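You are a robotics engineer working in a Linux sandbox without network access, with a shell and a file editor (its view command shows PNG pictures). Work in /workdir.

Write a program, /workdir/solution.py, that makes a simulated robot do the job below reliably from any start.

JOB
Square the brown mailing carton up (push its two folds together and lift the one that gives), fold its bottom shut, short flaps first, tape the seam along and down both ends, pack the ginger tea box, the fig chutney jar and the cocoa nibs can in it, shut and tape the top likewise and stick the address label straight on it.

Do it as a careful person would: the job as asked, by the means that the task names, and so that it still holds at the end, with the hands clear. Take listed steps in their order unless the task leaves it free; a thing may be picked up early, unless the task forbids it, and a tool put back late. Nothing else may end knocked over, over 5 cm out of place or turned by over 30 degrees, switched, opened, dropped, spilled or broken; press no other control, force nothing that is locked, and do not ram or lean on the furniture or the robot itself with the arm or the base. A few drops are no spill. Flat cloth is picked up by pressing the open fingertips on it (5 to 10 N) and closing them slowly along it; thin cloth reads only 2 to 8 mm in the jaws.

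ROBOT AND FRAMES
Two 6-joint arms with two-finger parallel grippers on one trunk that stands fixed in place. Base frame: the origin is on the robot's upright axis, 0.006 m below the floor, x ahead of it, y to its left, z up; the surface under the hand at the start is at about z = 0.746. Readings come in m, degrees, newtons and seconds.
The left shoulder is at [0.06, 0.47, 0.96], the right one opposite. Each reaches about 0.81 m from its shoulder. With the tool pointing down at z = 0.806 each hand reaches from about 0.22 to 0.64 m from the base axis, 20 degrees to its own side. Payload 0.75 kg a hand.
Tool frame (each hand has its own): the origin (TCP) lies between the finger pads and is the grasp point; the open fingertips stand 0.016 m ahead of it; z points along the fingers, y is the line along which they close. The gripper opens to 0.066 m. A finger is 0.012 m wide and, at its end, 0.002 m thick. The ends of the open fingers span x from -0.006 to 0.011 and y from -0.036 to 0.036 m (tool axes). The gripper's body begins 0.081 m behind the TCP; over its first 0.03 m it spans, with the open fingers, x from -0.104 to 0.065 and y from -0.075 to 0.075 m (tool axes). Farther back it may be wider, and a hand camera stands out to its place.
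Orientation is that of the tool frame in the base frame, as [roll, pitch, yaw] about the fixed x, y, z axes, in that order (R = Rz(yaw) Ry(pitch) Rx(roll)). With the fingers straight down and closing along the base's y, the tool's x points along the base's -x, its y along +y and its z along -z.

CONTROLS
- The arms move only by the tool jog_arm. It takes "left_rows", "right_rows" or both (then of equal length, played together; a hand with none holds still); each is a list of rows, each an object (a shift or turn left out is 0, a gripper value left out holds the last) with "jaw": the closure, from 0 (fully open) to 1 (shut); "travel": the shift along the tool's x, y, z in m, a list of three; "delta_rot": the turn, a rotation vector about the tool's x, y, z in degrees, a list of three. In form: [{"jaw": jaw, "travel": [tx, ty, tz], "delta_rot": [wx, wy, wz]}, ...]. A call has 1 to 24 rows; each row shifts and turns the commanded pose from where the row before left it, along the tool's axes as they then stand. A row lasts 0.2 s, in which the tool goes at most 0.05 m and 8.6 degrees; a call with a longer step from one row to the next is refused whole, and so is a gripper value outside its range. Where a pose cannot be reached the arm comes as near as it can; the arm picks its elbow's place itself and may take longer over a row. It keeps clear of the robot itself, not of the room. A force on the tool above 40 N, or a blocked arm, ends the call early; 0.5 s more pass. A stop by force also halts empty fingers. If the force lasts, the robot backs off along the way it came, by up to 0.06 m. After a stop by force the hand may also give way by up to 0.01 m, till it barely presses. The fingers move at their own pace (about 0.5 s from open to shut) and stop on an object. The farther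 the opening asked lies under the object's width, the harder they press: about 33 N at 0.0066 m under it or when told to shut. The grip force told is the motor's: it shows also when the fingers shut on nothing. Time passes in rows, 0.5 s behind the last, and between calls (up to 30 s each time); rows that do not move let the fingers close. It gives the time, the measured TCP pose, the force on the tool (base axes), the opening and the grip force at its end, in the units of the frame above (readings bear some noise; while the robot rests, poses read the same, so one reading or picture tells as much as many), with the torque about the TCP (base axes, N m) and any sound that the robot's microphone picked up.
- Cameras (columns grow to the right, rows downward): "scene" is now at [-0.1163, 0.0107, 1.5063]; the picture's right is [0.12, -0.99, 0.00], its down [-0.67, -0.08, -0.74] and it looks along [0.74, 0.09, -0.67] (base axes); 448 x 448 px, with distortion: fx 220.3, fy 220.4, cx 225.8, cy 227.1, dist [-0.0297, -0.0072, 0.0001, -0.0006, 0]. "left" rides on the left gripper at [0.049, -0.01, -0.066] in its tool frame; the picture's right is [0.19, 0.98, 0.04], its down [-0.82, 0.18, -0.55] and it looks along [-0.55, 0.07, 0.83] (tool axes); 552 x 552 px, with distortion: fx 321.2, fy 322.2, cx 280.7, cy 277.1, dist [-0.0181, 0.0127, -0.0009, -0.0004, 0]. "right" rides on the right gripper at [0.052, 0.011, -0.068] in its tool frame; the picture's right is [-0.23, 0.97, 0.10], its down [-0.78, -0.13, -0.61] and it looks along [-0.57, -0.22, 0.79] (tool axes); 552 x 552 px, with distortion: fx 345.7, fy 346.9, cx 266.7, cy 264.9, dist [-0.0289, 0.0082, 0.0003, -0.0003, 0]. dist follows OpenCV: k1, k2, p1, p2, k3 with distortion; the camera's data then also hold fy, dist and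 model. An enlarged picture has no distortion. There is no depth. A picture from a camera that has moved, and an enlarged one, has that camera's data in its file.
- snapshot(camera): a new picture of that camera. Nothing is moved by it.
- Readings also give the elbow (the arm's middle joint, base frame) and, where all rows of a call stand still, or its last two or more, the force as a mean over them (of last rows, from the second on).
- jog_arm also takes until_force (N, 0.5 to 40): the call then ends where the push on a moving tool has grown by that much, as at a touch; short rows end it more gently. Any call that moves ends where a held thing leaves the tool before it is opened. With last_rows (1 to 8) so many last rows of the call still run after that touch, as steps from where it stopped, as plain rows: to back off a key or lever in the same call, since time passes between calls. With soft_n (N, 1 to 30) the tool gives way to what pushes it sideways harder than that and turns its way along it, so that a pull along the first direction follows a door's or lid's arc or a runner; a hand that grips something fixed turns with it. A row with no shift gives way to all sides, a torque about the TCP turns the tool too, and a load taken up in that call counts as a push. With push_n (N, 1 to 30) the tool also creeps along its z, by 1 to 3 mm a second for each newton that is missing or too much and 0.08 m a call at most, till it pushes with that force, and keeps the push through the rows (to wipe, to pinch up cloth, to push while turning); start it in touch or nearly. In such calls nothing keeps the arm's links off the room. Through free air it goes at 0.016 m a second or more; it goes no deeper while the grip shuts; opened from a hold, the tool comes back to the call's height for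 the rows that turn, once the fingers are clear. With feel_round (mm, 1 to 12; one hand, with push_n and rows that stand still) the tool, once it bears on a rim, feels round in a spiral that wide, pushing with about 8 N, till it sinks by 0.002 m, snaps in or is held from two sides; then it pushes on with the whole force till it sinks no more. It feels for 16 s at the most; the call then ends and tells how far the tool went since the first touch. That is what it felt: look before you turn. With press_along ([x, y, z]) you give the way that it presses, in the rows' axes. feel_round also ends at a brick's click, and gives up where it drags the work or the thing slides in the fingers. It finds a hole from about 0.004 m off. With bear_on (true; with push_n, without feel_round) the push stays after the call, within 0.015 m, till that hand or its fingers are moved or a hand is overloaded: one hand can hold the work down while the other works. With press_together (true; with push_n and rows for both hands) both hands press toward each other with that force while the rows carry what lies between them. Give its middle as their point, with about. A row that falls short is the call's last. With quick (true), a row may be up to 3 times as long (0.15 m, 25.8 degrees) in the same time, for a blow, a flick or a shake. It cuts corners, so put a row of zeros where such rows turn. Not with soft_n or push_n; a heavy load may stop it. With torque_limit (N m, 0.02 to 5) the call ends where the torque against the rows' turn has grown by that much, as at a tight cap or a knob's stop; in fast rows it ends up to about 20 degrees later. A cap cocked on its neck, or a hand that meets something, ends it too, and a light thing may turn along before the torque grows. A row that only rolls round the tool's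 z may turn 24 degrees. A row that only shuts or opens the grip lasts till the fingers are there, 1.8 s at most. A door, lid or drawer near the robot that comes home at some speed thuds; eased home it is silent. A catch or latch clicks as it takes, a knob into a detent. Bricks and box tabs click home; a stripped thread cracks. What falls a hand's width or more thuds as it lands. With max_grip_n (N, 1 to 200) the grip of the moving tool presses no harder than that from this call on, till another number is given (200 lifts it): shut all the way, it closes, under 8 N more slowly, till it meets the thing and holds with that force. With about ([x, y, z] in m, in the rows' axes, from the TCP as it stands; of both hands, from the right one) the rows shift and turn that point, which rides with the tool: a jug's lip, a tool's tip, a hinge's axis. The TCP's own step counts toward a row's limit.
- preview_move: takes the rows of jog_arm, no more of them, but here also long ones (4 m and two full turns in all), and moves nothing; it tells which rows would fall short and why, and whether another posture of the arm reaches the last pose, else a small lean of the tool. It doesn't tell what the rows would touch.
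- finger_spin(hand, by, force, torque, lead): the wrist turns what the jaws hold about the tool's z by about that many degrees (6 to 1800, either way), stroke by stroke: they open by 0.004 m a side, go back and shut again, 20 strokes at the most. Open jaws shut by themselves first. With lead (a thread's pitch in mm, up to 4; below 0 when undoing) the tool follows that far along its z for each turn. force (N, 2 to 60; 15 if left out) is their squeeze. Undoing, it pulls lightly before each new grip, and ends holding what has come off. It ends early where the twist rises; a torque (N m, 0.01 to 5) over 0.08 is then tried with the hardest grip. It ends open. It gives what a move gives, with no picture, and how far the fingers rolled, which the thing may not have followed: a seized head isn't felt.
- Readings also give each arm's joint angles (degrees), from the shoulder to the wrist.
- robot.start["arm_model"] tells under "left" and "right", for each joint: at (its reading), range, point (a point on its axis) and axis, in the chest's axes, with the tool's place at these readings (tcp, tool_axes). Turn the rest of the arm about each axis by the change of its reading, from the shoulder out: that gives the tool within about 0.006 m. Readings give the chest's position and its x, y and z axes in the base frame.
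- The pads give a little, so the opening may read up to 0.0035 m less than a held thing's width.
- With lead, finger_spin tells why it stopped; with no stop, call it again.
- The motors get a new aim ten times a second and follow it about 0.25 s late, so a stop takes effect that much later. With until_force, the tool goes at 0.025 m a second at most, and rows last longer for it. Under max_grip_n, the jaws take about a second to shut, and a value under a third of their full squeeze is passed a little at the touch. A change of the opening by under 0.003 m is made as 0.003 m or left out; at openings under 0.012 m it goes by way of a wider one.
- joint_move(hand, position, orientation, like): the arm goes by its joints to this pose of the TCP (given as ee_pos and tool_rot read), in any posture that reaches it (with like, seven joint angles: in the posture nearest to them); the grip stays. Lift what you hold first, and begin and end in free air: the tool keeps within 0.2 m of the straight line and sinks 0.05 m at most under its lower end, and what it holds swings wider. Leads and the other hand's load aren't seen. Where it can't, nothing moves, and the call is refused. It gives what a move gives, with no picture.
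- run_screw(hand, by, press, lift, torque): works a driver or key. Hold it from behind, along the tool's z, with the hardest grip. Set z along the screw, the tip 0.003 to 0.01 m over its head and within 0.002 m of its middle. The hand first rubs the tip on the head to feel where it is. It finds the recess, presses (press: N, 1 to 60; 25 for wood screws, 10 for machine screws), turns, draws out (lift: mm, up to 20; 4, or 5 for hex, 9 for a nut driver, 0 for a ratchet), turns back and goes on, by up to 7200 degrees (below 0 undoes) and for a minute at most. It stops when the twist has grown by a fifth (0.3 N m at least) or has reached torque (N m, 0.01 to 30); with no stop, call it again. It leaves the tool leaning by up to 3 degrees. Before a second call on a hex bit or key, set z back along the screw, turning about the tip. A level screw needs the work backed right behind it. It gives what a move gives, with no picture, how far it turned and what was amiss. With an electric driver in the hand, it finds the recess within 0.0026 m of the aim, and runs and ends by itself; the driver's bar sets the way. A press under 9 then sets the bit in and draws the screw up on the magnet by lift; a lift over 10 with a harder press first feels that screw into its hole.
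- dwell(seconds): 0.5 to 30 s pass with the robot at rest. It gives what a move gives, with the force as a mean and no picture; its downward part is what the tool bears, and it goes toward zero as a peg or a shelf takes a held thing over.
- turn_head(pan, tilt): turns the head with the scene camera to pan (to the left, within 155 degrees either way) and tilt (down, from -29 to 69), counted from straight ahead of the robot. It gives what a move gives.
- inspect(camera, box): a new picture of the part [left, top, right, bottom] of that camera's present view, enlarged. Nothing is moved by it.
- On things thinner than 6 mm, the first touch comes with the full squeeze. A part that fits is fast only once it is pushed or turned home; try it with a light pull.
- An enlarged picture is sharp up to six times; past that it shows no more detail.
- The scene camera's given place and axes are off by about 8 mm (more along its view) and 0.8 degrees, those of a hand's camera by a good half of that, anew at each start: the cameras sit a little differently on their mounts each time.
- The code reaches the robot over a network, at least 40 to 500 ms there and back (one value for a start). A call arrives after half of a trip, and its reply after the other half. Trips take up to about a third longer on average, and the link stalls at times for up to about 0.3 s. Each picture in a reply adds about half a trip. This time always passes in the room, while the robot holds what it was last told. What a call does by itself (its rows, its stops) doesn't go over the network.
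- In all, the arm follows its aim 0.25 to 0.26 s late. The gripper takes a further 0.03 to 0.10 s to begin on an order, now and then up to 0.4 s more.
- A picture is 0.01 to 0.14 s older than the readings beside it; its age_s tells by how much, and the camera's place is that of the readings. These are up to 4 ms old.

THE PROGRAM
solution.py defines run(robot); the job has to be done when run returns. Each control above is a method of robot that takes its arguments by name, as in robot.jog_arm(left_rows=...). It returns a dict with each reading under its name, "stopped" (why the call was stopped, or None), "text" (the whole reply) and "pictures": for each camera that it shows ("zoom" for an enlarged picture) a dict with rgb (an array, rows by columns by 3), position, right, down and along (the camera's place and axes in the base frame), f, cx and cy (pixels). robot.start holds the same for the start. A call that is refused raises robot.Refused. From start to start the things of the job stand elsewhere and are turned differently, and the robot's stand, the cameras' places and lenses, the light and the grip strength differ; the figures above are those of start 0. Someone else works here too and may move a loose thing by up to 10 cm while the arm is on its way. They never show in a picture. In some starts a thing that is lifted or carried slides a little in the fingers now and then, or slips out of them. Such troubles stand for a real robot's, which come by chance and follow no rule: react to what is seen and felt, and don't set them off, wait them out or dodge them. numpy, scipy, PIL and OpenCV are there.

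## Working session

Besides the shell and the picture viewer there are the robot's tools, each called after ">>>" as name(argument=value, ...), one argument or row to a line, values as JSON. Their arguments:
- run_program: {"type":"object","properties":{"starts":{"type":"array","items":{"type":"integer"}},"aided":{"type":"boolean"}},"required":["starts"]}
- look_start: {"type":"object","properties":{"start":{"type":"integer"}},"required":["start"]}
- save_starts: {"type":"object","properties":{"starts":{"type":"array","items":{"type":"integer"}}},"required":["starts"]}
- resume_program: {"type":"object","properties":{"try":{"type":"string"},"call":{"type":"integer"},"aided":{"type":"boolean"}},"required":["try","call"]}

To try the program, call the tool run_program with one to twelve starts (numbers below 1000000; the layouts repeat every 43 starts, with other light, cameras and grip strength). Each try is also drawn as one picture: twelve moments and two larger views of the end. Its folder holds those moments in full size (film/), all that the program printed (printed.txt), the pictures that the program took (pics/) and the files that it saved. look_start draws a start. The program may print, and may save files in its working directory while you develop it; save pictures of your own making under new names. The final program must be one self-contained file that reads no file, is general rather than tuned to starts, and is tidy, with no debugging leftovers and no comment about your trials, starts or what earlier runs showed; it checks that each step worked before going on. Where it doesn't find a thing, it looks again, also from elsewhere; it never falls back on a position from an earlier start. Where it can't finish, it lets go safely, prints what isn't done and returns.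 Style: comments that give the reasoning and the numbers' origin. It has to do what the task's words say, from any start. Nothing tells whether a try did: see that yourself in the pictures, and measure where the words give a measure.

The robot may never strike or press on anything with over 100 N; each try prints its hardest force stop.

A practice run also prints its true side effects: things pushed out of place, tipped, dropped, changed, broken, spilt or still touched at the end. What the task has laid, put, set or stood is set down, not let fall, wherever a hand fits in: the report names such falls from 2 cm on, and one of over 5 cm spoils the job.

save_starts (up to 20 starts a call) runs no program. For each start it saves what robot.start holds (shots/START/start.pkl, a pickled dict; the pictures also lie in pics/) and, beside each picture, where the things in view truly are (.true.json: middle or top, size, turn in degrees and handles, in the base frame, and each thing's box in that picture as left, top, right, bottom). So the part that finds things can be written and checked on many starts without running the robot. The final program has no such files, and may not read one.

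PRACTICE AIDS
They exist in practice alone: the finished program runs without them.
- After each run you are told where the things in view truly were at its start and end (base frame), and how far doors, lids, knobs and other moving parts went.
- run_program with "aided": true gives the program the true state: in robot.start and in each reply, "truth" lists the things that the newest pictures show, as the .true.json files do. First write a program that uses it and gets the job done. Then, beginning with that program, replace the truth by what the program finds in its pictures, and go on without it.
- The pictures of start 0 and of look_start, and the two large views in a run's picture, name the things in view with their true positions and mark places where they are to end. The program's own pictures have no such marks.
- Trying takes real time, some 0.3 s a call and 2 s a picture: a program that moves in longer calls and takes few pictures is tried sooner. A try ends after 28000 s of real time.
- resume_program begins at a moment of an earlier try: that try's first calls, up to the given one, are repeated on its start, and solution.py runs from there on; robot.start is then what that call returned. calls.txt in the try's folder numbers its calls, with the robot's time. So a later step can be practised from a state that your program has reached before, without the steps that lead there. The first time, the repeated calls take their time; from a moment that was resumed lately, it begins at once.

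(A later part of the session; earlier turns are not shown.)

```bash
cd /workdir && cat src/3_pictures.py src/4_things.py src/5_calibration.py
```

```text
# ---------------------------------------------------------------------------------- pictures

# Light and colour cast vary so much that the table can have the hue of the tea box or of the
# jar's lid. So things are found by their outlines, and a colour only has to be plausible:
# these are generous ranges of green / red, blue / green and brightness.
COLOURS = {'red': ((0, .55, 60), (.6, 1.5, 255)), 'yellow': ((.72, 0, 100), (1.15, .7, 255)),
           'pale': ((.78, .78, 100), (1.25, 1.3, 255)), 'dark': ((.65, .65, 0), (2, 2, 130))}
DIRECTIONS = 12


class View:
    """An undistorted picture and its camera, whose axes are right, down and along the view."""

    def __init__(self, picture):
        axes = np.column_stack([picture[name] for name in ('right', 'down', 'along')])
        self.camera = Pose(picture['position'], Rotation.from_matrix(axes).as_matrix())
        self.rgb, self.focal = picture['rgb'], picture['f']
        self.centre = vec(picture['cx'], picture['cy'])
        self.hidden = np.pad(np.zeros(np.subtract(self.rgb.shape[:2], 2), np.uint8), 1, constant_values=1)

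    def project(self, points):
        local = (points - self.camera.p) @ self.camera.R
        return self.centre + self.focal * local[..., :2] / np.maximum(local[..., 2:], .01)

    def scale(self, points):
        """Pixels per metre."""
        return self.focal / np.maximum((points - self.camera.p) @ self.camera.R[:, 2], .01)

    def index(self, pixels):
        rows, columns = self.hidden.shape
        return (np.clip(pixels[..., 1] + .5, 0, rows - 1).astype(int),
                np.clip(pixels[..., 0] + .5, 0, columns - 1).astype(int))

    def hide(self, blocks=(), middles=(), radii=()):
        """Marks what blocks and balls cover: there, a missing edge says nothing."""
        for pose, half in blocks:
            corners = self.project(pose @ (lattice(*[(-1, 1)] * 3) * half))
            cv2.fillConvexPoly(self.hidden, cv2.convexHull(np.int32(corners)), 1)
        for middle, radius in zip(middles, radii):
            cv2.circle(self.hidden, np.int32(self.project(middle)), int(radius * self.scale(middle)), 1, -1)

    def tints(self):
        red, green, blue = cv2.split(cv2.blur(np.float32(self.rgb), (5, 5)) + 1)
        return np.dstack([green / red, blue / green, np.maximum(red, blue)])

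    def likeness(self, colour, pixels):
        """From 0 to 1, how well the pixels pass for one of COLOURS."""
        at = self.index(pixels)
        beyond = (self.tints[at] - np.clip(self.tints[at], *COLOURS[colour])) / (.1, .12, 30)
        return np.where(self.hidden[at], .7, np.exp(-(beyond ** 2).sum(-1)))

    def edges(self):
        """For each direction and pixel, how far off the nearest faint and the nearest clear edge
        of that direction lie. Hue counts double, as shadows and glints have none."""
        lab = cv2.cvtColor(np.float32(self.rgb) / 255, cv2.COLOR_RGB2Lab) * np.float32([1, 2, 1.5])
        lab = cv2.GaussianBlur(lab, (0, 0), 1)
        across, down = (cv2.Sobel(lab, -1, *order) for order in ((1, 0), (0, 1)))
        a, b = (cv2.GaussianBlur(part.sum(2), (0, 0), 1.5)
                for part in (2 * across * down, across ** 2 - down ** 2))
        direction = np.degrees(np.arctan2(a, b)) / 2 + 90
        found = [cv2.Canny(np.int16(10 * across), np.int16(10 * down), limit, 1.5 * limit, L2gradient=True)
                 for limit in (70, 200)]
        return np.array([np.dstack([cv2.distanceTransform(np.uint8((edge == 0) | (abs(wrapped(direction - angle, 180)) > 17)),
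                                                          cv2.DIST_L2, 3) for edge in found])
                         for angle in np.arange(DIRECTIONS) * 180 / DIRECTIONS]).clip(0, 1000)


class Outline:
    """Fits a model to pictures.

    A model is a function of its sizes that gives lines (colour or None, corners). A closed line
    is a face, and counts only from the side from which it runs anticlockwise. The model stands
    in `frame`, moved by x, y and yaw; `ranges` gives each of these and each size to be found,
    as (least, most) or as one number for either way. Without a yaw, the thing is round and
    its model is turned towards each camera.
    """

    def __init__(self, model, frame, **ranges):
        self.model, self.frame, self.names = model, frame, list(ranges)
        low, high = np.transpose([span if np.ndim(span) else (-span, span) for span in ranges.values()])
        self.middle, self.half = (low + high) / 2, (high - low) / 2
        self.dice = np.random.default_rng(0)
        lines, self.extent = self.corners(self.dice.uniform(-1, 1, (100, len(low))), ZERO)
        ends = np.cumsum([len(line) for _, line in lines])
        self.lines = [(colour, line[0] is line[-1], end - len(line), end - 1)
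                      for (colour, line), end in zip(lines, ends)]
        # Some 150 samples, spread evenly along the lines.
        lengths = norm(np.diff(self.extent, axis=1), axis=2).mean(0)
        lengths[ends[:-1] - 1] = 0
        counts = np.ceil(130 * lengths / lengths.sum()).astype(int)
        self.sides = np.repeat(np.arange(len(counts)), counts)
        self.shares = np.concatenate([(np.arange(n) + .5) / n for n in counts if n])[:, None]

    def values(self, guesses):
        """Guesses run from -1 to 1 over each range."""
        return dict(zip(self.names, (self.middle + self.half * guesses).T))

    def corners(self, guesses, eye):
        sizes = self.values(guesses)
        away = (self.frame.p - eye) @ self.frame.R
        x, y, yaw = (np.reshape(sizes.pop(name, unset), (-1, 1))
                     for name, unset in (('x', 0), ('y', 0), ('yaw', atan2(away[1], away[0]))))
        lines = self.model(**sizes)
        local = np.empty((3, len(guesses), sum(len(line) for _, line in lines)))
        for k, corner in enumerate(corner for _, line in lines for corner in line):
            local[0, :, k], local[1, :, k], local[2, :, k] = corner
        u, v, w = local
        return lines, self.frame @ np.dstack([x + u * cos(yaw) - v * sin(yaw),
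                                              y + u * sin(yaw) + v * cos(yaw), w])

    def score(self, view, guesses, slack, unseen):
        """For each guess, the share of its outline that lies within about `slack` of an edge,
        less for wrong colours. Hidden parts count as poor, with the weight `unseen`."""
        pixels = view.project(self.corners(guesses, view.camera.p)[1])
        steps = np.diff(pixels, axis=1)
        weight, colours = np.ones(steps.shape[:2]), []
        for colour, closed, first, last in self.lines:
            points, runs = pixels[:, first:last], steps[:, first:last]
            if closed:
                area = (points[..., 1] * runs[..., 0] - points[..., 0] * runs[..., 1]).sum(1)
                weight[area < 0, first:last] = 0
            if colour:
                inside = .75 * points + .25 * points.mean(1, keepdims=True)
                colours.append(view.likeness(colour, inside[:, ::1 + (last - first) // 8]).mean(1))
        direction = np.rint(atan2(steps[..., 1], steps[..., 0]) * DIRECTIONS / 180).astype(int) % DIRECTIONS
        at = view.index(pixels[:, self.sides] + steps[:, self.sides] * self.shares)
        off = view.edges[(direction[:, self.sides], *at)] / np.float32(max(1.5, slack * view.scale(self.frame.p)))
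        near, hidden = 1 / (1 + off ** 2), view.hidden[at]
        weight = weight[:, self.sides] * np.where(hidden, unseen, 1) + 1e-9
        share = (np.where(hidden, .3, (near[..., 0] + near[..., 1]) / 2) * weight).sum(1) / weight.sum(1)
        return share - .4 * (1 - np.mean(colours or [1], 0))

    def fit(self, views):
        """Strews guesses over the ranges, then lets the best of them climb while the slack
        shrinks. Gives the pose, the sizes and the quality (0 to 1) of the winner."""
        def scores(guesses, slack, unseen=.5):
            return np.mean([self.score(view, guesses, slack, unseen) for view in views], 0)

        n = len(self.names)
        seen = np.hstack([view.project(self.corners(np.eye(n + 1, n) / 100, view.camera.p)[1])
                          / view.scale(self.frame.p) for view in views])
        moves = 100 * (seen[:-1] - seen[-1]).reshape(n, -1)

        def strides(slack):
            """Changes of a guess that move the outline by about the slack."""
            return np.linalg.cholesky(np.linalg.inv(moves @ moves.T / seen.shape[1] / slack ** 2 + np.eye(n)))

        slack = max(.006, norm(self.extent[0].std(0)) / 8)
        count = int(np.clip(np.prod(1.5 / np.diag(strides(slack))), 1000, 40000))
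        guesses = self.dice.uniform(-1, 1, (count, n))
        marks = np.concatenate([scores(guesses[k:k + 1000], slack) for k in range(0, count, 1000)])
        for slack, keep in zip(np.geomspace(slack, .0004, 30), np.geomspace(80, 4, 30).astype(int)):
            shape = (keep, 10 + 500 // keep, n)
            jumps = .6 * self.dice.standard_t(2, shape) * self.dice.integers(0, 2, shape)
            jumps[:, 0] = 0
            tries = np.clip(guesses[np.argsort(-marks)[:keep], None] + jumps @ strides(slack).T, -1, 1)
            marks = scores(tries.reshape(-1, n), slack).reshape(shape[:2])
            guesses, marks = tries[np.arange(keep), marks.argmax(1)], marks.max(1)
        self.best = guesses[[marks.argmax()]]
        sizes = self.values(self.best[0])
        x, y, yaw = (sizes.pop(name, 0) for name in ('x', 'y', 'yaw'))
        return SimpleNamespace(pose=self.frame @ standing((x, y, 0), yaw), **sizes,
                               quality=scores(self.best, .0025, unseen=.15)[0])
# -------------------------------------------------------------------------------- the things

# The carton. Its frame lies on the table under its middle, with x along the long walls, from
# the left hand to the right one, and y away from the robot. While it is flat or lies open on
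# its side, that is the middle of the long wall that it rests on.
LENGTH, WIDTH, WALL, FLAP, CARD = .2208, .1503, .101, .075, .0035
END, SIDE, TUBE = LENGTH / 2, WIDTH / 2, WALL / 2 + FLAP
# The tape gun, lying on its side: x from the handle to the nose, z up from the tape's middle.
GUN_HALF = .029
ROLL, ROLL_RADIUS = vec(.04, .0095, 0), .053
ROLLER, ROLLER_RADIUS = vec(.1415, -.0505, 0), .012
HANDLE = vec(-.0936, -.017, 0)
# The label lies on the feeder's top and juts out at its -y side.
FEEDER_TOP, LABEL_WIDTH, LABEL_LENGTH, LABEL_EDGE = .075, .076, .114, -.083


def face(*corners, colour=None):
    return colour, [*corners, corners[0]]


def line(*corners):
    return None, corners


def rectangle(x0, x1, y0, y1, z):
    return [(x0, y0, z), (x1, y0, z), (x1, y1, z), (x0, y1, z)]


def circle(x, y, z, radius, angles=range(0, 360, 20)):
    return [(x + radius * cos(angle), y + radius * sin(angle), z) for angle in angles]


def walls(x0, x1, y0, y1, z0, z1):
    low, high = rectangle(x0, x1, y0, y1, z0), rectangle(x0, x1, y0, y1, z1)
    return [face(low[k - 1], low[k], high[k], high[k - 1]) for k in range(4)]


def cuboid(x0, x1, y0, y1, z0, z1, colour=None):
    return [face(*rectangle(x0, x1, y0, y1, z1), colour=colour), *walls(x0, x1, y0, y1, z0, z1)]


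def flat_carton():
    """The upper layer: a short wall and a long one, with slots between their flaps."""
    crease, short = WIDTH - END, TUBE - CARD
    return [line(*[(x, y * side, z) for x, y, z in corners]) for side in (1, -1) for corners in (
        [(-END, 0, .007), (-END, WALL / 2, .007), (CARD - END, WALL / 2, .008), (CARD - END, short, .008),
         (crease - CARD, short, .013), (crease - CARD, WALL / 2, .013)],
        [(crease + CARD, WALL / 2, .013), (crease + CARD, TUBE, .013), (END + WIDTH - CARD, TUBE, .013),
         (END + WIDTH - CARD, WALL / 2, .013), (END + WIDTH, WALL / 2, .013), (END + WIDTH, 0, .013)])]


def tape_gun():
    return [face(*circle(*ROLL[:2], .025, ROLL_RADIUS)),
            face(*circle(*ROLL[:2], .025, .037), colour='red'),
            # The small roller tells most about the turn when the handle is hidden: it counts twice.
            *[face(*circle(*ROLLER[:2], GUN_HALF, ROLLER_RADIUS), colour='dark')] * 2,
            *cuboid(-.1535, -.022, -.028, -.006, -.02, .012)]


def feeder(edge=LABEL_EDGE):
    return [*cuboid(-.059, .059, -.05, .0565, 0, FEEDER_TOP, 'dark'),
            *[face(*rectangle(-LABEL_WIDTH / 2, LABEL_WIDTH / 2, edge, edge + LABEL_LENGTH, FEEDER_TOP),
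                   colour='pale')] * 2]


def leaflet():
    return [face((0, .212, 0), (0, -.212, 0), (.151, -.212, .263), (.151, .212, .263), colour='pale')]


def tea_box(length, width, height):
    return cuboid(-length / 2, length / 2, -width / 2, width / 2, 0, height, 'red')


def round_body(radius, height):
    """The sides and the rounded foot of an upright cylinder, seen from its -x side."""
    return line((0, radius, height), *circle(0, 0, .0045, radius, range(90, 271, 20)), (0, -radius, height))


def jar(width, height):
    return [face(*circle(0, 0, height, .42 * width), colour='yellow'), round_body(width / 2, .65 * height)]


def can(width, height):
    return [face(*circle(0, 0, height, width / 2), colour='pale'), round_body(width / 2, height)]


class Thing:
    """Something on the table: its model, the ranges of its sizes, the room that it takes (a
    function of what was seen) and how it was last seen."""

    def __init__(self, name, model, room, turns=True, **sizes):
        self.name, self.model, self.room, self.turns, self.sizes = name, model, room, turns, sizes
        self.seen = None

    @property
    def pose(self):
        return self.seen.pose

    def blocks(self, pose=None):
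        return [((pose or self.pose) @ middle, half) for middle, half in self.room(self.seen)]


def flat_room(_):
    return [block(Pose(), (-END, -TUBE, 0), (END + WIDTH, TUBE, .013))]


def gun_room(_):
    return [block(Pose(), (-.154, -.03, -.029), (-.01, .03, .013)),
            block(Pose(), (-.014, -.045, -.029), (.094, .063, .029)),
            block(Pose(), (.09, -.063, -.029), (.154, 0, .029))]


def feeder_room(_):
    return [block(Pose(), (-.06, -.052, 0), (.06, .058, FEEDER_TOP)),
            block(Pose(), (-.04, LABEL_EDGE, .07), (.04, 0, FEEDER_TOP))]


def leaflet_room(_):
    return [block(Pose(R=turn('y', 30)), (0, -.212, 0), (.15, .212, .305))]


def goods_room(seen):
    length = getattr(seen, 'length', seen.width)
    return [block(Pose(), (-length / 2, -seen.width / 2, 0), (length / 2, seen.width / 2, seen.height))]
# ------------------------------------------------------------------------------- calibration

# The hands truly lie up to 6 degrees from their readings, some 2 cm at the fingertips, and the
# carton's folds are 7 mm thick. So all three cameras look at the table, patches of its grain
# are matched between their pictures, and one fit gives what makes the pictures agree:
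# the table's height, how the scene camera sits, and for each arm its joints' zero errors, how
# it stands on its foot and how its camera sits. These are their likely sizes, in mm and degrees.
SPREAD = np.r_[10, 5, 5, 7, .5, .5, .5, np.tile(np.r_[.6, .6, .6, 2.5, 1.5, 2, 3, 3, 3, .3, .3, .3,
                                                      3, 3, 5, .4, .4, .4], 2)]
GROUND = np.stack(np.meshgrid(np.arange(.1, .85, .001), np.arange(-.9, .45, .001), indexing='ij'), -1)
PATCH = 22


def grain(view, surface):
    """The picture laid onto the surface, with only its fine pattern left, and where it is valid."""
    pixels = view.project(surface).astype(np.float32)
    flat = cv2.remap(view.rgb, pixels, None, cv2.INTER_LINEAR)
    # The robot is dark; and a surface seen from afar or at a slant has no grain left.
    rays = surface - view.camera.p
    sharp = np.einsum('ijk,ijk->ij', rays, rays) < .003 * view.focal * -rays[..., 2]
    valid = cv2.erode(np.float32(sharp & (flat[..., 0] > 70)), np.ones((9, 9)))

    def mean(image, width):
        return (cv2.GaussianBlur(image * valid, (0, 0), width)
                / (cv2.GaussianBlur(valid, (0, 0), width) + 1e-4))

    light = np.log(cv2.cvtColor(flat, cv2.COLOR_RGB2GRAY) + np.float32(10))
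    pattern = mean(light, 1) - mean(light, 4)
    return pattern / (np.sqrt(mean(pattern ** 2, 6)) + .003) * valid, valid


def shift_between(first, second, row, column, reach):
    """By how many cells a patch of the first pattern lies off in the second; None if unclear."""
    def around(image, half):
        return image[row - half:row + half + 1, column - half:column + half + 1]

    like = cv2.matchTemplate(around(second, PATCH + reach), around(first, PATCH), cv2.TM_CCOEFF_NORMED)
    _, best, _, (j, i) = cv2.minMaxLoc(like)
    if best < .5 or min(i, j) == 0 or max(i, j) == 2 * reach:
        return None
    (a, b, c), (d, _, e), (f, g, h) = like[i - 1:i + 2, j - 1:j + 2]
    mixed = (c + f - a - h) / 4
    curve = np.array([[2 * best - b - g, mixed], [mixed, 2 * best - d - e]])
    rival = cv2.circle(like, (j, i), 4, 0, -1).max()
    # Straight grain fixes one direction only, and the carton's flutes repeat.
    if np.linalg.eigvalsh(curve)[0] < .004 or rival > best - .05:
        return None
    return vec(i, j) - reach + np.linalg.solve(curve, vec(g - b, e - d) / 2)


def match_grain(views, surface, reach, dice):
    """Pairs of sightings of one spot: the views' numbers, and the spot as each of them places it."""
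    patterns, valid = zip(*(grain(view, surface) for view in views))
    covered = np.array([cv2.blur(mask, (2 * PATCH, 2 * PATCH)) > .8 for mask in valid])
    pairs, spots = [], []
    edge = PATCH + reach + 2
    for row, column in itertools.product(*(range(edge, size - edge, 18) for size in surface.shape[:2])):
        seen = dice.permutation(np.flatnonzero(covered[:, row, column]))
        for a, b in [*zip(seen, seen[1:]), *zip(seen, seen[2:])]:
            if norm(views[a].camera.p - views[b].camera.p) > .01:
                shift = shift_between(patterns[a], patterns[b], row, column, reach)
                if shift is not None:
                    pairs.append((a, b))
                    spots.append(surface[row, column] + [ZERO, (*shift / 1000, 0)])
    return np.array(pairs), np.array(spots)


def calibrate(shots, arms, table, relief, dice):
    """Corrects the arms from shots (view, arm or None, joint readings) of the table with `relief`
    lying on it. Gives the table's height, how the scene camera sits, and the outline of the part
    of the table that several pictures have shown to be there."""
    told = [view.camera for view, _, _ in shots]

    def slip(errors):
        return Pose(errors[:3] / 1000, twist(errors[3:]))

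    def cameras(errors):
        for arm, (offset, foot, seat) in zip(arms, errors[7:].reshape(2, 3, 6)):
            arm.offset, arm.shoulder, arm.seat = offset, arm.told @ slip(foot), slip(seat)
        return [arm.camera(camera, read) if arm else camera @ slip(errors[1:7])
                for camera, (_, arm, read) in zip(told, shots)]

    def paired(errors):
        places, axes = zip(*((camera.p, camera.R) for camera in cameras(errors)))
        return np.array(places)[pairs] - Z * errors[0] / 1000, np.array(axes)[pairs]

    def misses(errors):
        """How far apart (mm) the two rays of each pair meet the surface."""
        places, axes = paired(errors)
        ways = np.einsum('...ij,...j', axes, rays)
        hits = places + ways * (spots - places)[..., 2:] / ways[..., 2:]
        return 1000 * (hits[:, 0, :2] - hits[:, 1, :2])

    errors, views = np.zeros(len(SPREAD)), [view for view, _, _ in shots]
    for reach, loose, tight in ((45, 30, 2), (25, 10, 1), (5, 1.5, .5)):
        for view, camera in zip(views, cameras(errors)):
            view.camera = camera.shifted(-Z * errors[0] / 1000)
        pairs, spots = match_grain(views, np.dstack([GROUND, relief + table]), reach, dice)
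        if len(pairs) < 100:
            raise Trouble('the table shows too little pattern to calibrate the arms')
        places, axes = paired(errors)
        rays = np.einsum('...ji,...j', axes, spots - places)
        # However many patches a picture has, they share its errors and count as 25 at most.
        share = np.sqrt(np.minimum(1, 25 / np.bincount(pairs.ravel())[pairs].min(1)))
        for tolerance in np.geomspace(loose, tight, 10):
            miss = misses(errors)
            weight = (share / tolerance / (1 + (miss ** 2).sum(1) / tolerance ** 2))[:, None]
            slopes = np.array([((misses(errors + step) - miss) / .01 * weight).ravel()
                               for step in .01 * np.eye(len(errors))])
            errors = errors - np.linalg.solve(slopes @ slopes.T + np.diag(SPREAD ** -2),
                                              slopes @ (miss * weight).ravel() + errors / SPREAD ** 2)
    agree = norm(misses(errors), axis=1) < 1
    counts = np.bincount(pairs[agree].ravel(), minlength=len(shots))
    for arm in arms:
        if sum(count > 30 for count, shot in zip(counts, shots) if shot[1] is arm) < 5:
            raise Trouble(f'the pictures of the {arm.side} hand do not agree with each other')
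    seen, times = np.unique(spots[agree, 0, :2], axis=0, return_counts=True)
    return table + errors[0] / 1000, slip(errors[1:7]), cv2.convexHull(np.float32(seen[times > 1]))
```

```bash
cd /workdir && cat src/6_ways.py; echo ------; cat study/spots.py; echo -----; cat dev/collect.py dev/dev.py; echo ----; cat tools/mk.sh tools/dry.py tools/lab.py tools/last.sh
```

```text
# ------------------------------------------------------------ the hands' poses for each step
# All in the carton's frame. `rim` is the height of the upper short flaps' creases.

RIM_BOTTOM_UP, RIM_UPRIGHT = TUBE + WALL / 2 - CARD, WALL
OUTSIDE = END + CARD


def touching(point, R, part=TIP, push=ZERO):
    """The hand's pose with `part` of it at `point`."""
    return Pose(point - R @ part, R, np.asarray(push, float))


def above(pose, height):
    return pose.shifted(Z * height)


def squeezing(gap, force, lift=0):
    """Both hands at the folds of the flat carton. The left fold has the long wall under it and is
    held down by steep fingers; the right one, with the short wall under it, is the one that gives."""
    return (touching((-END - gap, 0, .005), tool(0, 25), TOE, (force, 0, -3)),
            touching((END + WIDTH + gap, 0, .0087 + lift), tool(180, 46), TOE, (-force, 0, 0 if lift else -3)))


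def raising(angle):
    """Both hands with the short walls raised to `angle`. The right one pushes along its wall.
    The left one leans back, out of the way of the wall that comes up over it."""
    along, force = vec(cos(angle), 0, sin(angle)), ramp(angle, (10, 30, 102, 120), (8, 4, 4, 0))
    tilt = ramp(angle, (45, 85), (25, 53))
    # Past 125 degrees the right hand only sinks, and the carton slides under it.
    fold = vec(END + WIDTH * max(0, cos(125) - cos(angle)), 0, CARD) + WIDTH * along
    return (touching((-END, 0, .012 * sin(tilt)), tool(0, tilt), TOE, (force * max(.3, cos(angle)), 0, -2)),
            touching(fold, tool(180, ramp(angle, (15, 50, 70), (46, 30, 20))), TOE, -force * along))


def clasping(middle, roll, gap=0):
    """Both hands' fingertips on the end walls, on the line along x through the pose `middle`."""
    return tuple(middle @ touching(-side * (OUTSIDE + gap) * X, turn('x', roll) @ tool(yaw, 90),
                                   push=side * X * (0 if gap else 5)) for side, yaw in ((1, 0), (-1, 180)))


# While folding, the left hand leans in from the left with its jaws one above the other, and the
# right one comes from above with its jaws along x; the bulky sides point away from the robot.
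FOLDER, WEDGE = tool(0, 48, -90), tool(90, 0)


def on_flap(crease, inward, angle, radii, off):
    """A point `off` outside a flap that is folded by `angle`, and the flap's outward normal."""
    normal = Z * sin(angle) - inward * cos(angle)
    return crease + (Z * cos(angle) + inward * sin(angle)) * ramp(angle, (0, 45, 90), radii) + normal * off, normal


def short_flaps(rim, angle, gap=0):
    """Each open hand with one fingertip on a short flap."""
    poses = []
    for crease, inward, radii, R in (((-END, .02, rim), X, (.05, .046, .04), FOLDER),
                                     ((END, .038, rim), -X, (.06, .062, .066), WEDGE)):
        point, normal = on_flap(crease, inward, angle, radii, CARD + gap)
        poses.append(touching(point, R, TIP - Y * WIDE / 2, -normal * (0 if gap else 1.8)))
    return poses


def wedging(rim, depth, force):
    """The open right hand with one fingertip at the edge of each folded short flap."""
    return touching((0, .038, rim - depth), WEDGE, push=-Z * force)


def long_flap(rim, side, angle, gap=0, force=3):
    """Shut fingertips on a long flap: the left ones on the near flap (-1), the right on the far."""
    R = FOLDER if side < 0 else turn('y', 25) @ WEDGE
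    point, normal = on_flap((-.05 if side < 0 else 0, side * SIDE, rim + CARD), -side * Y, angle,
                            (.057, .055, .048), CARD + gap + ramp(angle, (0, 25), (.006, 0)))
    corner = min(normal @ R @ vec(x, y, 0) for x in (-.006, .006) for y in (-.002, .002))
    return touching(point - normal * corner, R, push=-normal * (0 if gap else force))


def holding(point, force, angles):
    """Ways for the left hand to come down on a point of the carton's top."""
    return [[touching(point + Z * .09, tool(yaw, tilt), HEEL), touching(point, tool(yaw, tilt), HEEL, -Z * force)]
            for yaw, tilt in angles]


def straddling(rim):
    """An open fingertip on each long flap, leaning away from the tape gun."""
    return holding(vec(-.06, 0, rim + 2 * CARD), 12, ((0, 60), (-15, 60), (0, 48), (-25, 55), (15, 60)))


def cornering(rim):
    """Shut fingertips on the far left corner, beside the tape gun's path."""
    return holding(vec(-.085, .06, rim + 2 * CARD), 10, ((-50, 55), (-35, 60), (-65, 50), (-25, 65)))


def gun_grasp(lean, along=-.042):
    """The hand on the gun's handle, in the gun's frame, leaning back from the roll of tape."""
    return Pose((along, HANDLE[1], -.006), tool(0, lean))


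GUN_BALLS = np.array([(x, HANDLE[1], -.004, .022) for x in (-.14, -.11, -.08)] + [
    (*ROLL + .025 * heading(angle), .034) for angle in range(0, 360, 60)] + [(.11, -.03, 0, .03), (*ROLLER, .028)])


def carried(balls, grasp):
    return np.column_stack([grasp.inverse() @ balls[:, :3], balls[:, 3]])


def taping(rim, grasp):
    """The gun's three runs: up the right end and onto the top; along the seam and down the left
    end; and the cut. Each entry gives the roller's x and height over the top, the handle's slope
    (90 is upright, less leans ahead) and the push along x and z."""
    wall, top = OUTSIDE + ROLLER_RADIUS, ROLLER_RADIUS
    runs = ([(wall + .04, .03, 80, 0, 0), (wall + .03, -.055, 80, 0, 0), (wall - .005, -.055, 80, -3, 0),
             (wall - .008, -.005, 80, -4, 2), (wall - .003, .003, 80, -1, 2), (OUTSIDE, top, 80, 0, -3),
             (.035, top, 80, 0, -4)],
            [(-.08, top, 75, 0, -4), (-OUTSIDE, top, 55, 0, -4), (-wall + .003, .008, 45, 0, -4),
             (-wall, 0, 40, 3, -3), (-wall, -.055, 40, 3, -3)],
            [(-wall - .004, -.058, 58, 3, -3), (-wall - .04, -.055, 58, 0, 0), (-wall - .04, .05, 70, 0, 0)])
    return [[touching((x, 0, rim + 2 * CARD + z), turn('y', slope) @ turn('x', 90) @ grasp.R,
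                      grasp.inverse() @ ROLLER, (along, 0, up)) for x, z, slope, along, up in run] for run in runs]


# How far the fingertips reach over the label's edge.
LABEL_GRIP = .014


def peeling(edge, spin):
    """In the feeder's frame: to the label's free edge, and away with it."""
    return [touching((0, edge + y, FEEDER_TOP + z), tool(90, 70, spin))
            for y, z in ((-.015, .05), (-.012, .002), (LABEL_GRIP, 0), (-.01, .015), (-.045, .065))]


def labelling(spin):
    top = RIM_UPRIGHT + 2 * CARD
    return [touching((x, -.03, top + z), tool(0, tilt, spin))
            for x, z, tilt in ((-.03, .09, 75), (-.043, .004, 68), (-.09, .02, 68))]


# Where each article stands in the carton (x, y, yaw) and the hand's tilt. The hand is as wide
# as the carton, so it enters slantwise; this keeps it about 7 mm from the flaps and the goods.
PACKING = {'ginger tea box': (-.026, .021, 94, 25), 'cocoa nibs can': (.04, .022, 55, 18),
           'fig chutney jar': (.029, -.041, -76, 22)}


def packing(name, grasp):
    """Down through the middle of the opening, and aside to its place only at the end."""
    x, y, yaw, _ = PACKING[name]
    end = standing((x, y, .005), yaw) @ grasp
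    return [above(end, .2), end]
------
exec(open('/workdir/tools/lab.py').read())
import json,glob
np.set_printoptions(precision=3)
def layout(k):
    T={}
    for st in(k,k+43,k+86):
        for f in glob.glob(f'/workdir/shots/{st}/pics/*.true.json'):
            for t in json.load(open(f))['things']: T[t['name'].replace('brown mailing ','').replace('carton ','')]=t
        f=glob.glob(f'/tmp/cal{st}.pkl')
        if f: T.update(dry.survey(st)['T1'])
    z=T['ginger tea box']['foot_top_z'][0]; yaw=T['inside']['yaw']; out={}
    def add(n,room,p,yaw,**k):
        out[n]=Thing(n,None,room); out[n].seen=SimpleNamespace(pose=standing((*p[:2],z+.029*(n=='gun')),yaw),**k)
    add('flat',flat_room,T['back wall']['centre']-heading(yaw)*.1503,yaw)
    add('gun',gun_room,T['red tape gun']['centre'],T['red tape gun']['yaw']); t=T['address label']; add('feeder',feeder_room,t['centre']+.026*heading(t['yaw']+90),t['yaw'])
    if 'leaflet' in T: t=T['leaflet']; add('leaflet',leaflet_room,t['centre']-heading(t['yaw']+90)*.092,t['yaw']+90)
    for n in PACKING: t=T[n]; add(n,goods_room,t['centre'],t['yaw'],**dict(zip(('length','width','height'),t['size'])))
    return out
if __name__=='__main__':
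    pickle.dump(dumps([layout(k) for k in range(20)]),open('/workdir/study/layouts.pkl','wb'))
    L,R=Arm('left'),Arm('right'); g=gun_grasp(33)
    def acts(rim):
        sf=[short_flaps(rim,a) for a in(0,45,90)]
        return {'sfL':(L,[[above(sf[0][0],.04)]+[p[0] for p in sf]+[long_flap(rim,-1,a) for a in(0,45,90)]],{}),'sfR':(R,[[p[1] for p in sf]+[wedging(rim,-.11,0)]+[long_flap(rim,1,a) for a in(0,45,90)]],{}),
         'strad':(L,straddling(rim),{}),'corner':(L,cornering(rim),dict(width=0)),'tape':(R,[sum(taping(rim,g),[])],dict(width=.022,load=carried(GUN_BALLS,g)))}
    A={'b'+k:v for k,v in acts(RIM_BOTTOM_UP).items()}; A.update({'t'+k:v for k,v in acts(RIM_UPRIGHT).items()})
    for i,a in enumerate((L,R)):
        for r in(-90,90): A[f'roll{r}{a.side[0]}']=(a,[[above(clasping(Pose(Z*.09),r,.03)[i],.1),clasping(Pose(Z*.09),r)[i]]+[clasping(Pose(Z*.14),r*s)[i] for s in(1,.5,0)]],dict(width=.02))
    A['label']=(L,[labelling(s) for s in(90,-90)],dict(width=0))
    for n in PACKING: A[n[:3]]=(R,[packing(n,Pose(Z*.055,tool(0,PACKING[n][3])))],{})
    print('x=.33,.36,.39,.42 | y=-.1..-.3 by .04; yaw -60,-75,-90,-105')
    for k,(a,w,b) in A.items():
        print('%9s'%k,' | '.join(' '.join(''.join('.-123456789'[int(np.clip(a.choose(standing((x,y,.742),yaw)@w,BODY,**b).margin/.005+1.01,0,9))] for y in np.arange(-.1,-.31,-.04)) for x in(.33,.36,.39,.42)) for yaw in(-60,-75,-90,-105)))
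-----

CAL = {'left': [(-57,7,101,32,52,117),(-70,1,145,93,48,-5),(-61,8,112,-37,36,-45),(-35,-20,144,-68,30,-71),(-56,6,123,-148,-24,-148),(2,6,137,120,-72,-153),(-34,7,104,143,-52,63)],
       'right': [(-22,7,134,59,81,11),(-1,2,116,11,58,-134),(-31,-12,143,-122,-35,-96),(40,8,98,-154,-64,-80),(55,-3,145,-117,34,-4),(40,-20,143,-18,53,81),(49,7,107,148,-80,137)]}
def run(robot):
    robot = Spy(robot); rig = Rig(robot)
    keep = BODY + [block(Pose(), (.1, -1.2, .5), (1.3, .8, .83)), block(Pose(), (.55, -.7, .7), (1, .12, 1.02))]
    park = {a: a.postures(Pose(p, tool(0, 0))) for a, p in zip(rig.arms, [(.3, .47, 1.06), (.25, -.65, 1.08)])}
    park = {a: min(v, key=lambda q: abs(q[3])) for a, v in park.items()}
    for a in rig.arms: rig.anchor(a); rig.travel(a, park[a], keep)
    rig.call('turn_head', pan=-15, tilt=52)
    D = {'scene': rig.call('snapshot', camera='scene')['pictures']['scene'], 'tiles': [], 'over': [], 'hand': []}
    whole = View(D['scene'])
    uv = whole.project(np.vstack([lattice((.2, .75), (-.9, .38), (.74,)), [(.8, -.6, 1.0), (.8, 0, 1.0)]]))
    lo, hi = np.clip(uv.min(0), 0, 448), np.clip(uv.max(0), 0, 448); S = 84
    for v in np.linspace(lo[1], hi[1] - S, int(np.ceil((hi[1] - lo[1] - S) / (S - 14))) + 1):
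        for u in np.linspace(lo[0], hi[0] - S, int(np.ceil((hi[0] - lo[0] - S) / (S - 14))) + 1):
            D['tiles'].append(rig.call('inspect', camera='scene', box=[int(u), int(v), int(u) + S, int(v) + S])['pictures']['zoom'])
    for y in (.12, -.22, -.58):
        P = vec(.42, y, .74); u, v = whole.project(P); h = int(whole.focal * .28 / ((P - whole.camera.p) @ whole.camera.R[:, 2]))
        D['over'].append(dict(rig.call('inspect', camera='scene', box=[int(u) - h, int(v) - h, int(u) + h, int(v) + h])['pictures']['zoom'], box=[int(u) - h, int(v) - h, int(u) + h, int(v) + h]))
    D['T0'] = dict(robot.T)
    for a in rig.arms:
        for q in CAL[a.side]:
            rig.travel(a, vec(*q), keep)
            p = rig.call('inspect', camera=a.side, box=[16, 16, 536, 536])['pictures']['zoom']
            D['hand'].append((a.side, a.read, p))
        rig.travel(a, park[a], keep)
    rig.call('snapshot', camera='scene')
    D['T1'] = dict(robot.T); D['log'] = LOG
    pickle.dump(D, open('survey.pkl', 'wb')); print('t', robot.t, 'tiles', len(D['tiles']))

# ======================================================================== development only
import pickle, time, io, base64, sys, types
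np.set_printoptions(precision=4, suppress=True, linewidth=170)
_G = globals()
class _P(pickle.Pickler):
    def persistent_id(s, o):
        if isinstance(o, Spy): return ('robot',)
        if isinstance(o, (type, types.FunctionType)) and _G.get(o.__name__) is o and o.__module__ == Pose.__module__: return ('g', o.__name__)
def dumps(o):
    f = io.BytesIO(); _P(f, 4).dump(o); return f.getvalue()
def loads(b, robot=None):
    class U(pickle.Unpickler):
        def persistent_load(s, i): return robot if i[0] == 'robot' else _G[i[1]]
    return U(io.BytesIO(b)).load()
class Spy:
    """counts calls, keeps the truth"""
    def __init__(s, robot, n=0):
        s._r, s.n, s.start, s.Refused, s.T, s.t, s.last = robot, n, robot.start, robot.Refused, {}, 0, robot.start
        s.see(robot.start)
    def see(s, r):
        s.t = r.get('t', s.t)
        if 'left_ee_pos' in r: s.last = r
        for t in r.get('truth') or []: s.T[t['name'].replace('brown mailing ', '').replace('carton ', '')] = dict(t, n=s.n)
        for l in r['text'].split('\n'):
            if 'reach' in l or l and not l.startswith(('left', 'right', 'chest', 'head', 't:', 'taken', 'stops so')) and 'times; it has' not in l: print('   TXT', s.n, l[:160])
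        return r
    def __getattr__(s, k):
        if k.startswith('__'): raise AttributeError(k)
        def f(**kw):
            s.n += 1
            return s.see(getattr(s._r, k)(**kw))
        return f
LOG = []
_play = Rig.play
def _logged_play(s, paths, *a, **k):
    try: return _play(s, paths, *a, **k)
    finally:
        for arm in paths: LOG.append((s.robot.n, arm.side, arm.motors, arm.read, arm.slide, arm.push, arm.q - arm.offset, arm.weight, s.robot.last.get(arm.side + '_force')))
Rig.play = _logged_play
def drawn(o):
    im = o.view.rgb.copy(); im[o.view.hidden > 0] = im[o.view.hidden > 0] // 2 + np.uint8([0, 0, 60]); px = o.view.project(o.corners(o.best)[1])[0]
    for _, closed, a, b in o.lines:
        p = px[a:b + 1]; d = np.diff(p, axis=0)
        if not closed or (p[:-1, 1] * d[:, 0] - p[:-1, 0] * d[:, 1]).sum() > 0: cv2.polylines(im, [np.int32(p * 16)], False, (0, 255, 0), 1, cv2.LINE_AA, 4)
    return im
----
#!/bin/bash
# mk.sh [dev script] [checkpoint]: builds solution.py; without arguments the final program
cd /workdir; python3 - "$@" <<'P'
import sys,glob,base64,zlib
s='\n\n'.join(open(f).read().strip('\n')+'\n' for f in sorted(glob.glob('src/*.py')))
if len(sys.argv)>1:
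    s+=open('dev/dev.py').read()
    if len(sys.argv)>2: s+="\nSTATE=%r\n"%base64.b64encode(zlib.compress(open(sys.argv[2],'rb').read())).decode()
    s+=open(sys.argv[1]).read()
open('solution.py','w').write(s)
P
python3 -m py_compile solution.py
#!/usr/bin/env python3
# dry run of solution.py against a kinematic stub: dry.py [start ...]
import sys,pickle,json,numpy as np,os,glob,cv2,time
from scipy.spatial.transform import Rotation as Ro
def load(path='/workdir/solution.py'):
    G={'__name__':'solution'}; exec(compile(open(path).read(),path,'exec'),G); G['DRY']=True; return G
def survey(st):
    f=sorted(glob.glob(f'/workdir/runs/*_start{st}/survey.pkl')); return pickle.load(open(f[-1],'rb')) if f else None
def axes(p): return np.column_stack([p['right'],p['down'],p['along']])
def Kof(p): return np.array([[p['f'],0,p['cx']],[0,p['f'],p['cy']],[0,0,1]])
class Stub:
    class Refused(Exception): pass
    def __init__(s,G,st):
        s.G=G; s.start=S=pickle.load(open(f'/workdir/shots/{st}/start.pkl','rb')); s.D=survey(st)
        s.truth=list(s.D['T0'].values()) if s.D else json.load(open(f'/workdir/shots/{st}/pics/000_scene.true.json'))['things']
        S['truth']=s.truth
        s.arm={h:G['Arm'](h) for h in('left','right')}; s.t=0; s.pics=0; s.calls=0
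        s.q={h:np.delete(S[h+'_joint angles'],2)*a.mirror for h,a in s.arm.items()}; s.w={h:.066 for h in s.arm}
        s.cmd={h:a.pose_at(s.q[h]) for h,a in s.arm.items()}
        for a in s.arm.values(): a.travel_left=lambda q:9
    def reply(s,**k):
        s.calls+=1; s.t+=.3; r=dict(text='',stopped=None,t=round(s.t,1),**k)
        for h,a in s.arm.items():
            q=s.q[h]-a.lag(s.q[h],np.zeros(3)); r[h+'_joint angles']=np.insert(q*a.mirror,2,0).tolist(); r[h+'_grip_width']=s.w[h]; r[h+'_ee_pos']=a.pose_at(q).p.tolist(); r[h+'_force']=[0,0,0]
        return r
    def set(s,h,pose,like):
        S=s.arm[h].postures(pose); s.cmd[h]=pose
        if not S: print('STUB out of reach',h,pose.p); return
        s.q[h]=min(S,key=lambda q:np.abs(q-like).max())
    def joint_move(s,hand,position,orientation,like):
        json.dumps([position,orientation,like]); s.t+=1
        s.set(hand,s.G['Pose'](position,Ro.from_euler('xyz',orientation,degrees=True).as_matrix()),np.delete(like,2)*s.arm[hand].mirror); return s.reply()
    def jog_arm(s,**kw):
        json.dumps(kw); n=set()
        for h in s.arm:
            for r in kw.get(h+'_rows',[]):
                n.add(len(kw[h+'_rows'])); t,w=np.array(r.get('travel',[0,0,0.])),np.array(r.get('delta_rot',[0,0,0.]))
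                if np.linalg.norm(t)>.05 or np.linalg.norm(w)>8.6: raise s.Refused('row too long')
                s.set(h,s.cmd[h]@s.G['Pose'](t,s.G['twist'](w)),s.q[h])
                if 'jaw' in r: s.w[h]=.066*(1-r['jaw'])
        assert len(n)==1 and 1<=max(n)<=24; s.t+=.2*max(n)+.5; return s.reply()
    def dwell(s,seconds): s.t+=seconds; return s.reply()
    def turn_head(s,pan,tilt): return s.reply()
    def snapshot(s,camera):
        s.pics+=1; return s.reply(pictures={camera:s.D['scene'] if s.D and camera=='scene' else s.start['pictures'][camera]},truth=s.truth)
    def inspect(s,camera,box):
        json.dumps(box); s.pics+=1
        if not s.D: return s.reply(pictures={'zoom':s.start['pictures']['scene']},truth=s.truth)
        if camera!='scene':
            h,q,p=min((e for e in s.D['hand'] if e[0]==camera),key=lambda e:np.abs(e[1]-s.q[camera]).max())
            r=s.reply(pictures={'zoom':p},truth=s.truth)
            if np.abs(q-s.q[camera]).max()<8: r[h+'_joint angles']=np.insert(q*s.arm[h].mirror,2,0).tolist()
            return r
        return s.reply(pictures={'zoom':synth(s.D,box)},truth=s.truth)
def synth(D,box):
    c=D['scene']; l,t,r,b=box; k=448/max(r-l,b-t)
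    p=dict(position=c['position'],right=c['right'],down=c['down'],along=c['along'],f=c['f']*k,cx=(c['cx']+.5-l)*k-.5,cy=(c['cy']+.5-t)*k-.5)
    out=np.zeros((448,448,3),np.uint8)
    for q in [c]+D['over']+D['tiles']:
        H=Kof(p)@axes(p).T@axes(q)@np.linalg.inv(Kof(q)); k=q['f']/p['f']
        im=cv2.GaussianBlur(q['rgb'],(0,0),.45*k) if k>1.5 else q['rgb']
        m=cv2.warpPerspective(np.pad(np.ones((444,444),np.uint8),2),H,(448,448),flags=cv2.INTER_NEAREST)>0
        if m.any(): out[m]=cv2.warpPerspective(im,H,(448,448),flags=cv2.INTER_CUBIC)[m]
    return dict(p,rgb=out)
if __name__=='__main__':
    os.makedirs('/tmp/dry',exist_ok=True); os.chdir('/tmp/dry')
    for st in sys.argv[1:] or ['16']:
        G=load(); R=Stub(G,st); t=time.time(); G['run'](R); print(f'== dry {st}: {R.calls} calls, {R.pics} pics, sim {R.t:.0f} s, cpu {time.time()-t:.0f} s',flush=True)
import sys,time,pickle; sys.path.insert(0,'/workdir/tools'); import dry
globals().update({k:v for k,v in dry.load().items() if k[:2]!='__'})
ALL='16 2 43 44 89 90 91 92 93 51 9 96 97 55'.split()
def cal(st):
    z,p,R,off=pickle.load(open(f'/tmp/cal{st}.pkl','rb')); return z,Pose(p,R)
def zoom(D,fix,P,r):
    w=View(D['scene'],fix); u,v=w.project(P); h=w.focal*r/((P-w.camera.p)@w.camera.R[:,2]); return View(dry.synth(D,[u-h,v-h,u+h,v+h]),fix)
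def sheet(ims,cols,size=None,out='/tmp/m.png'):
    ims=[cv2.resize(i,(size,size),interpolation=cv2.INTER_AREA) if size else i for i in ims]; ims+=[0*ims[0]]*(-len(ims)%cols)
    cv2.imwrite(out,np.vstack([np.hstack(ims[i:i+cols]) for i in range(0,len(ims),cols)])[...,::-1])
def plane(view,F,half,n=448,tick=.02):
    a=np.linspace(-half,half,n); G=np.stack([*np.meshgrid(a,-a),np.zeros((n,n))],-1)
    im=cv2.remap(view.rgb,view.project(F@G).astype(np.float32),None,1)
    for x in np.arange(-20,21)*tick:
        for y in np.arange(-20,21)*tick: cv2.circle(im,(round((x+half)/2/half*(n-1)),round((half-y)/2/half*(n-1))),3 if x==y==0 else 1,(0,255,0),-1)
    return im
#!/bin/bash
# montage of the last run's last N pictures: last.sh cols size [pattern] [N]
exec 2>/dev/null; cd /workdir; R=$(ls -d runs/* | tail -1); tools/mont.py /tmp/m.png ${1:-4} ${2:-448} $(ls $R/pics/*.png | grep -v '/000_' | grep -E "${3:-zoom|left|right}" | tail -${4:-99}); echo $R; date
```

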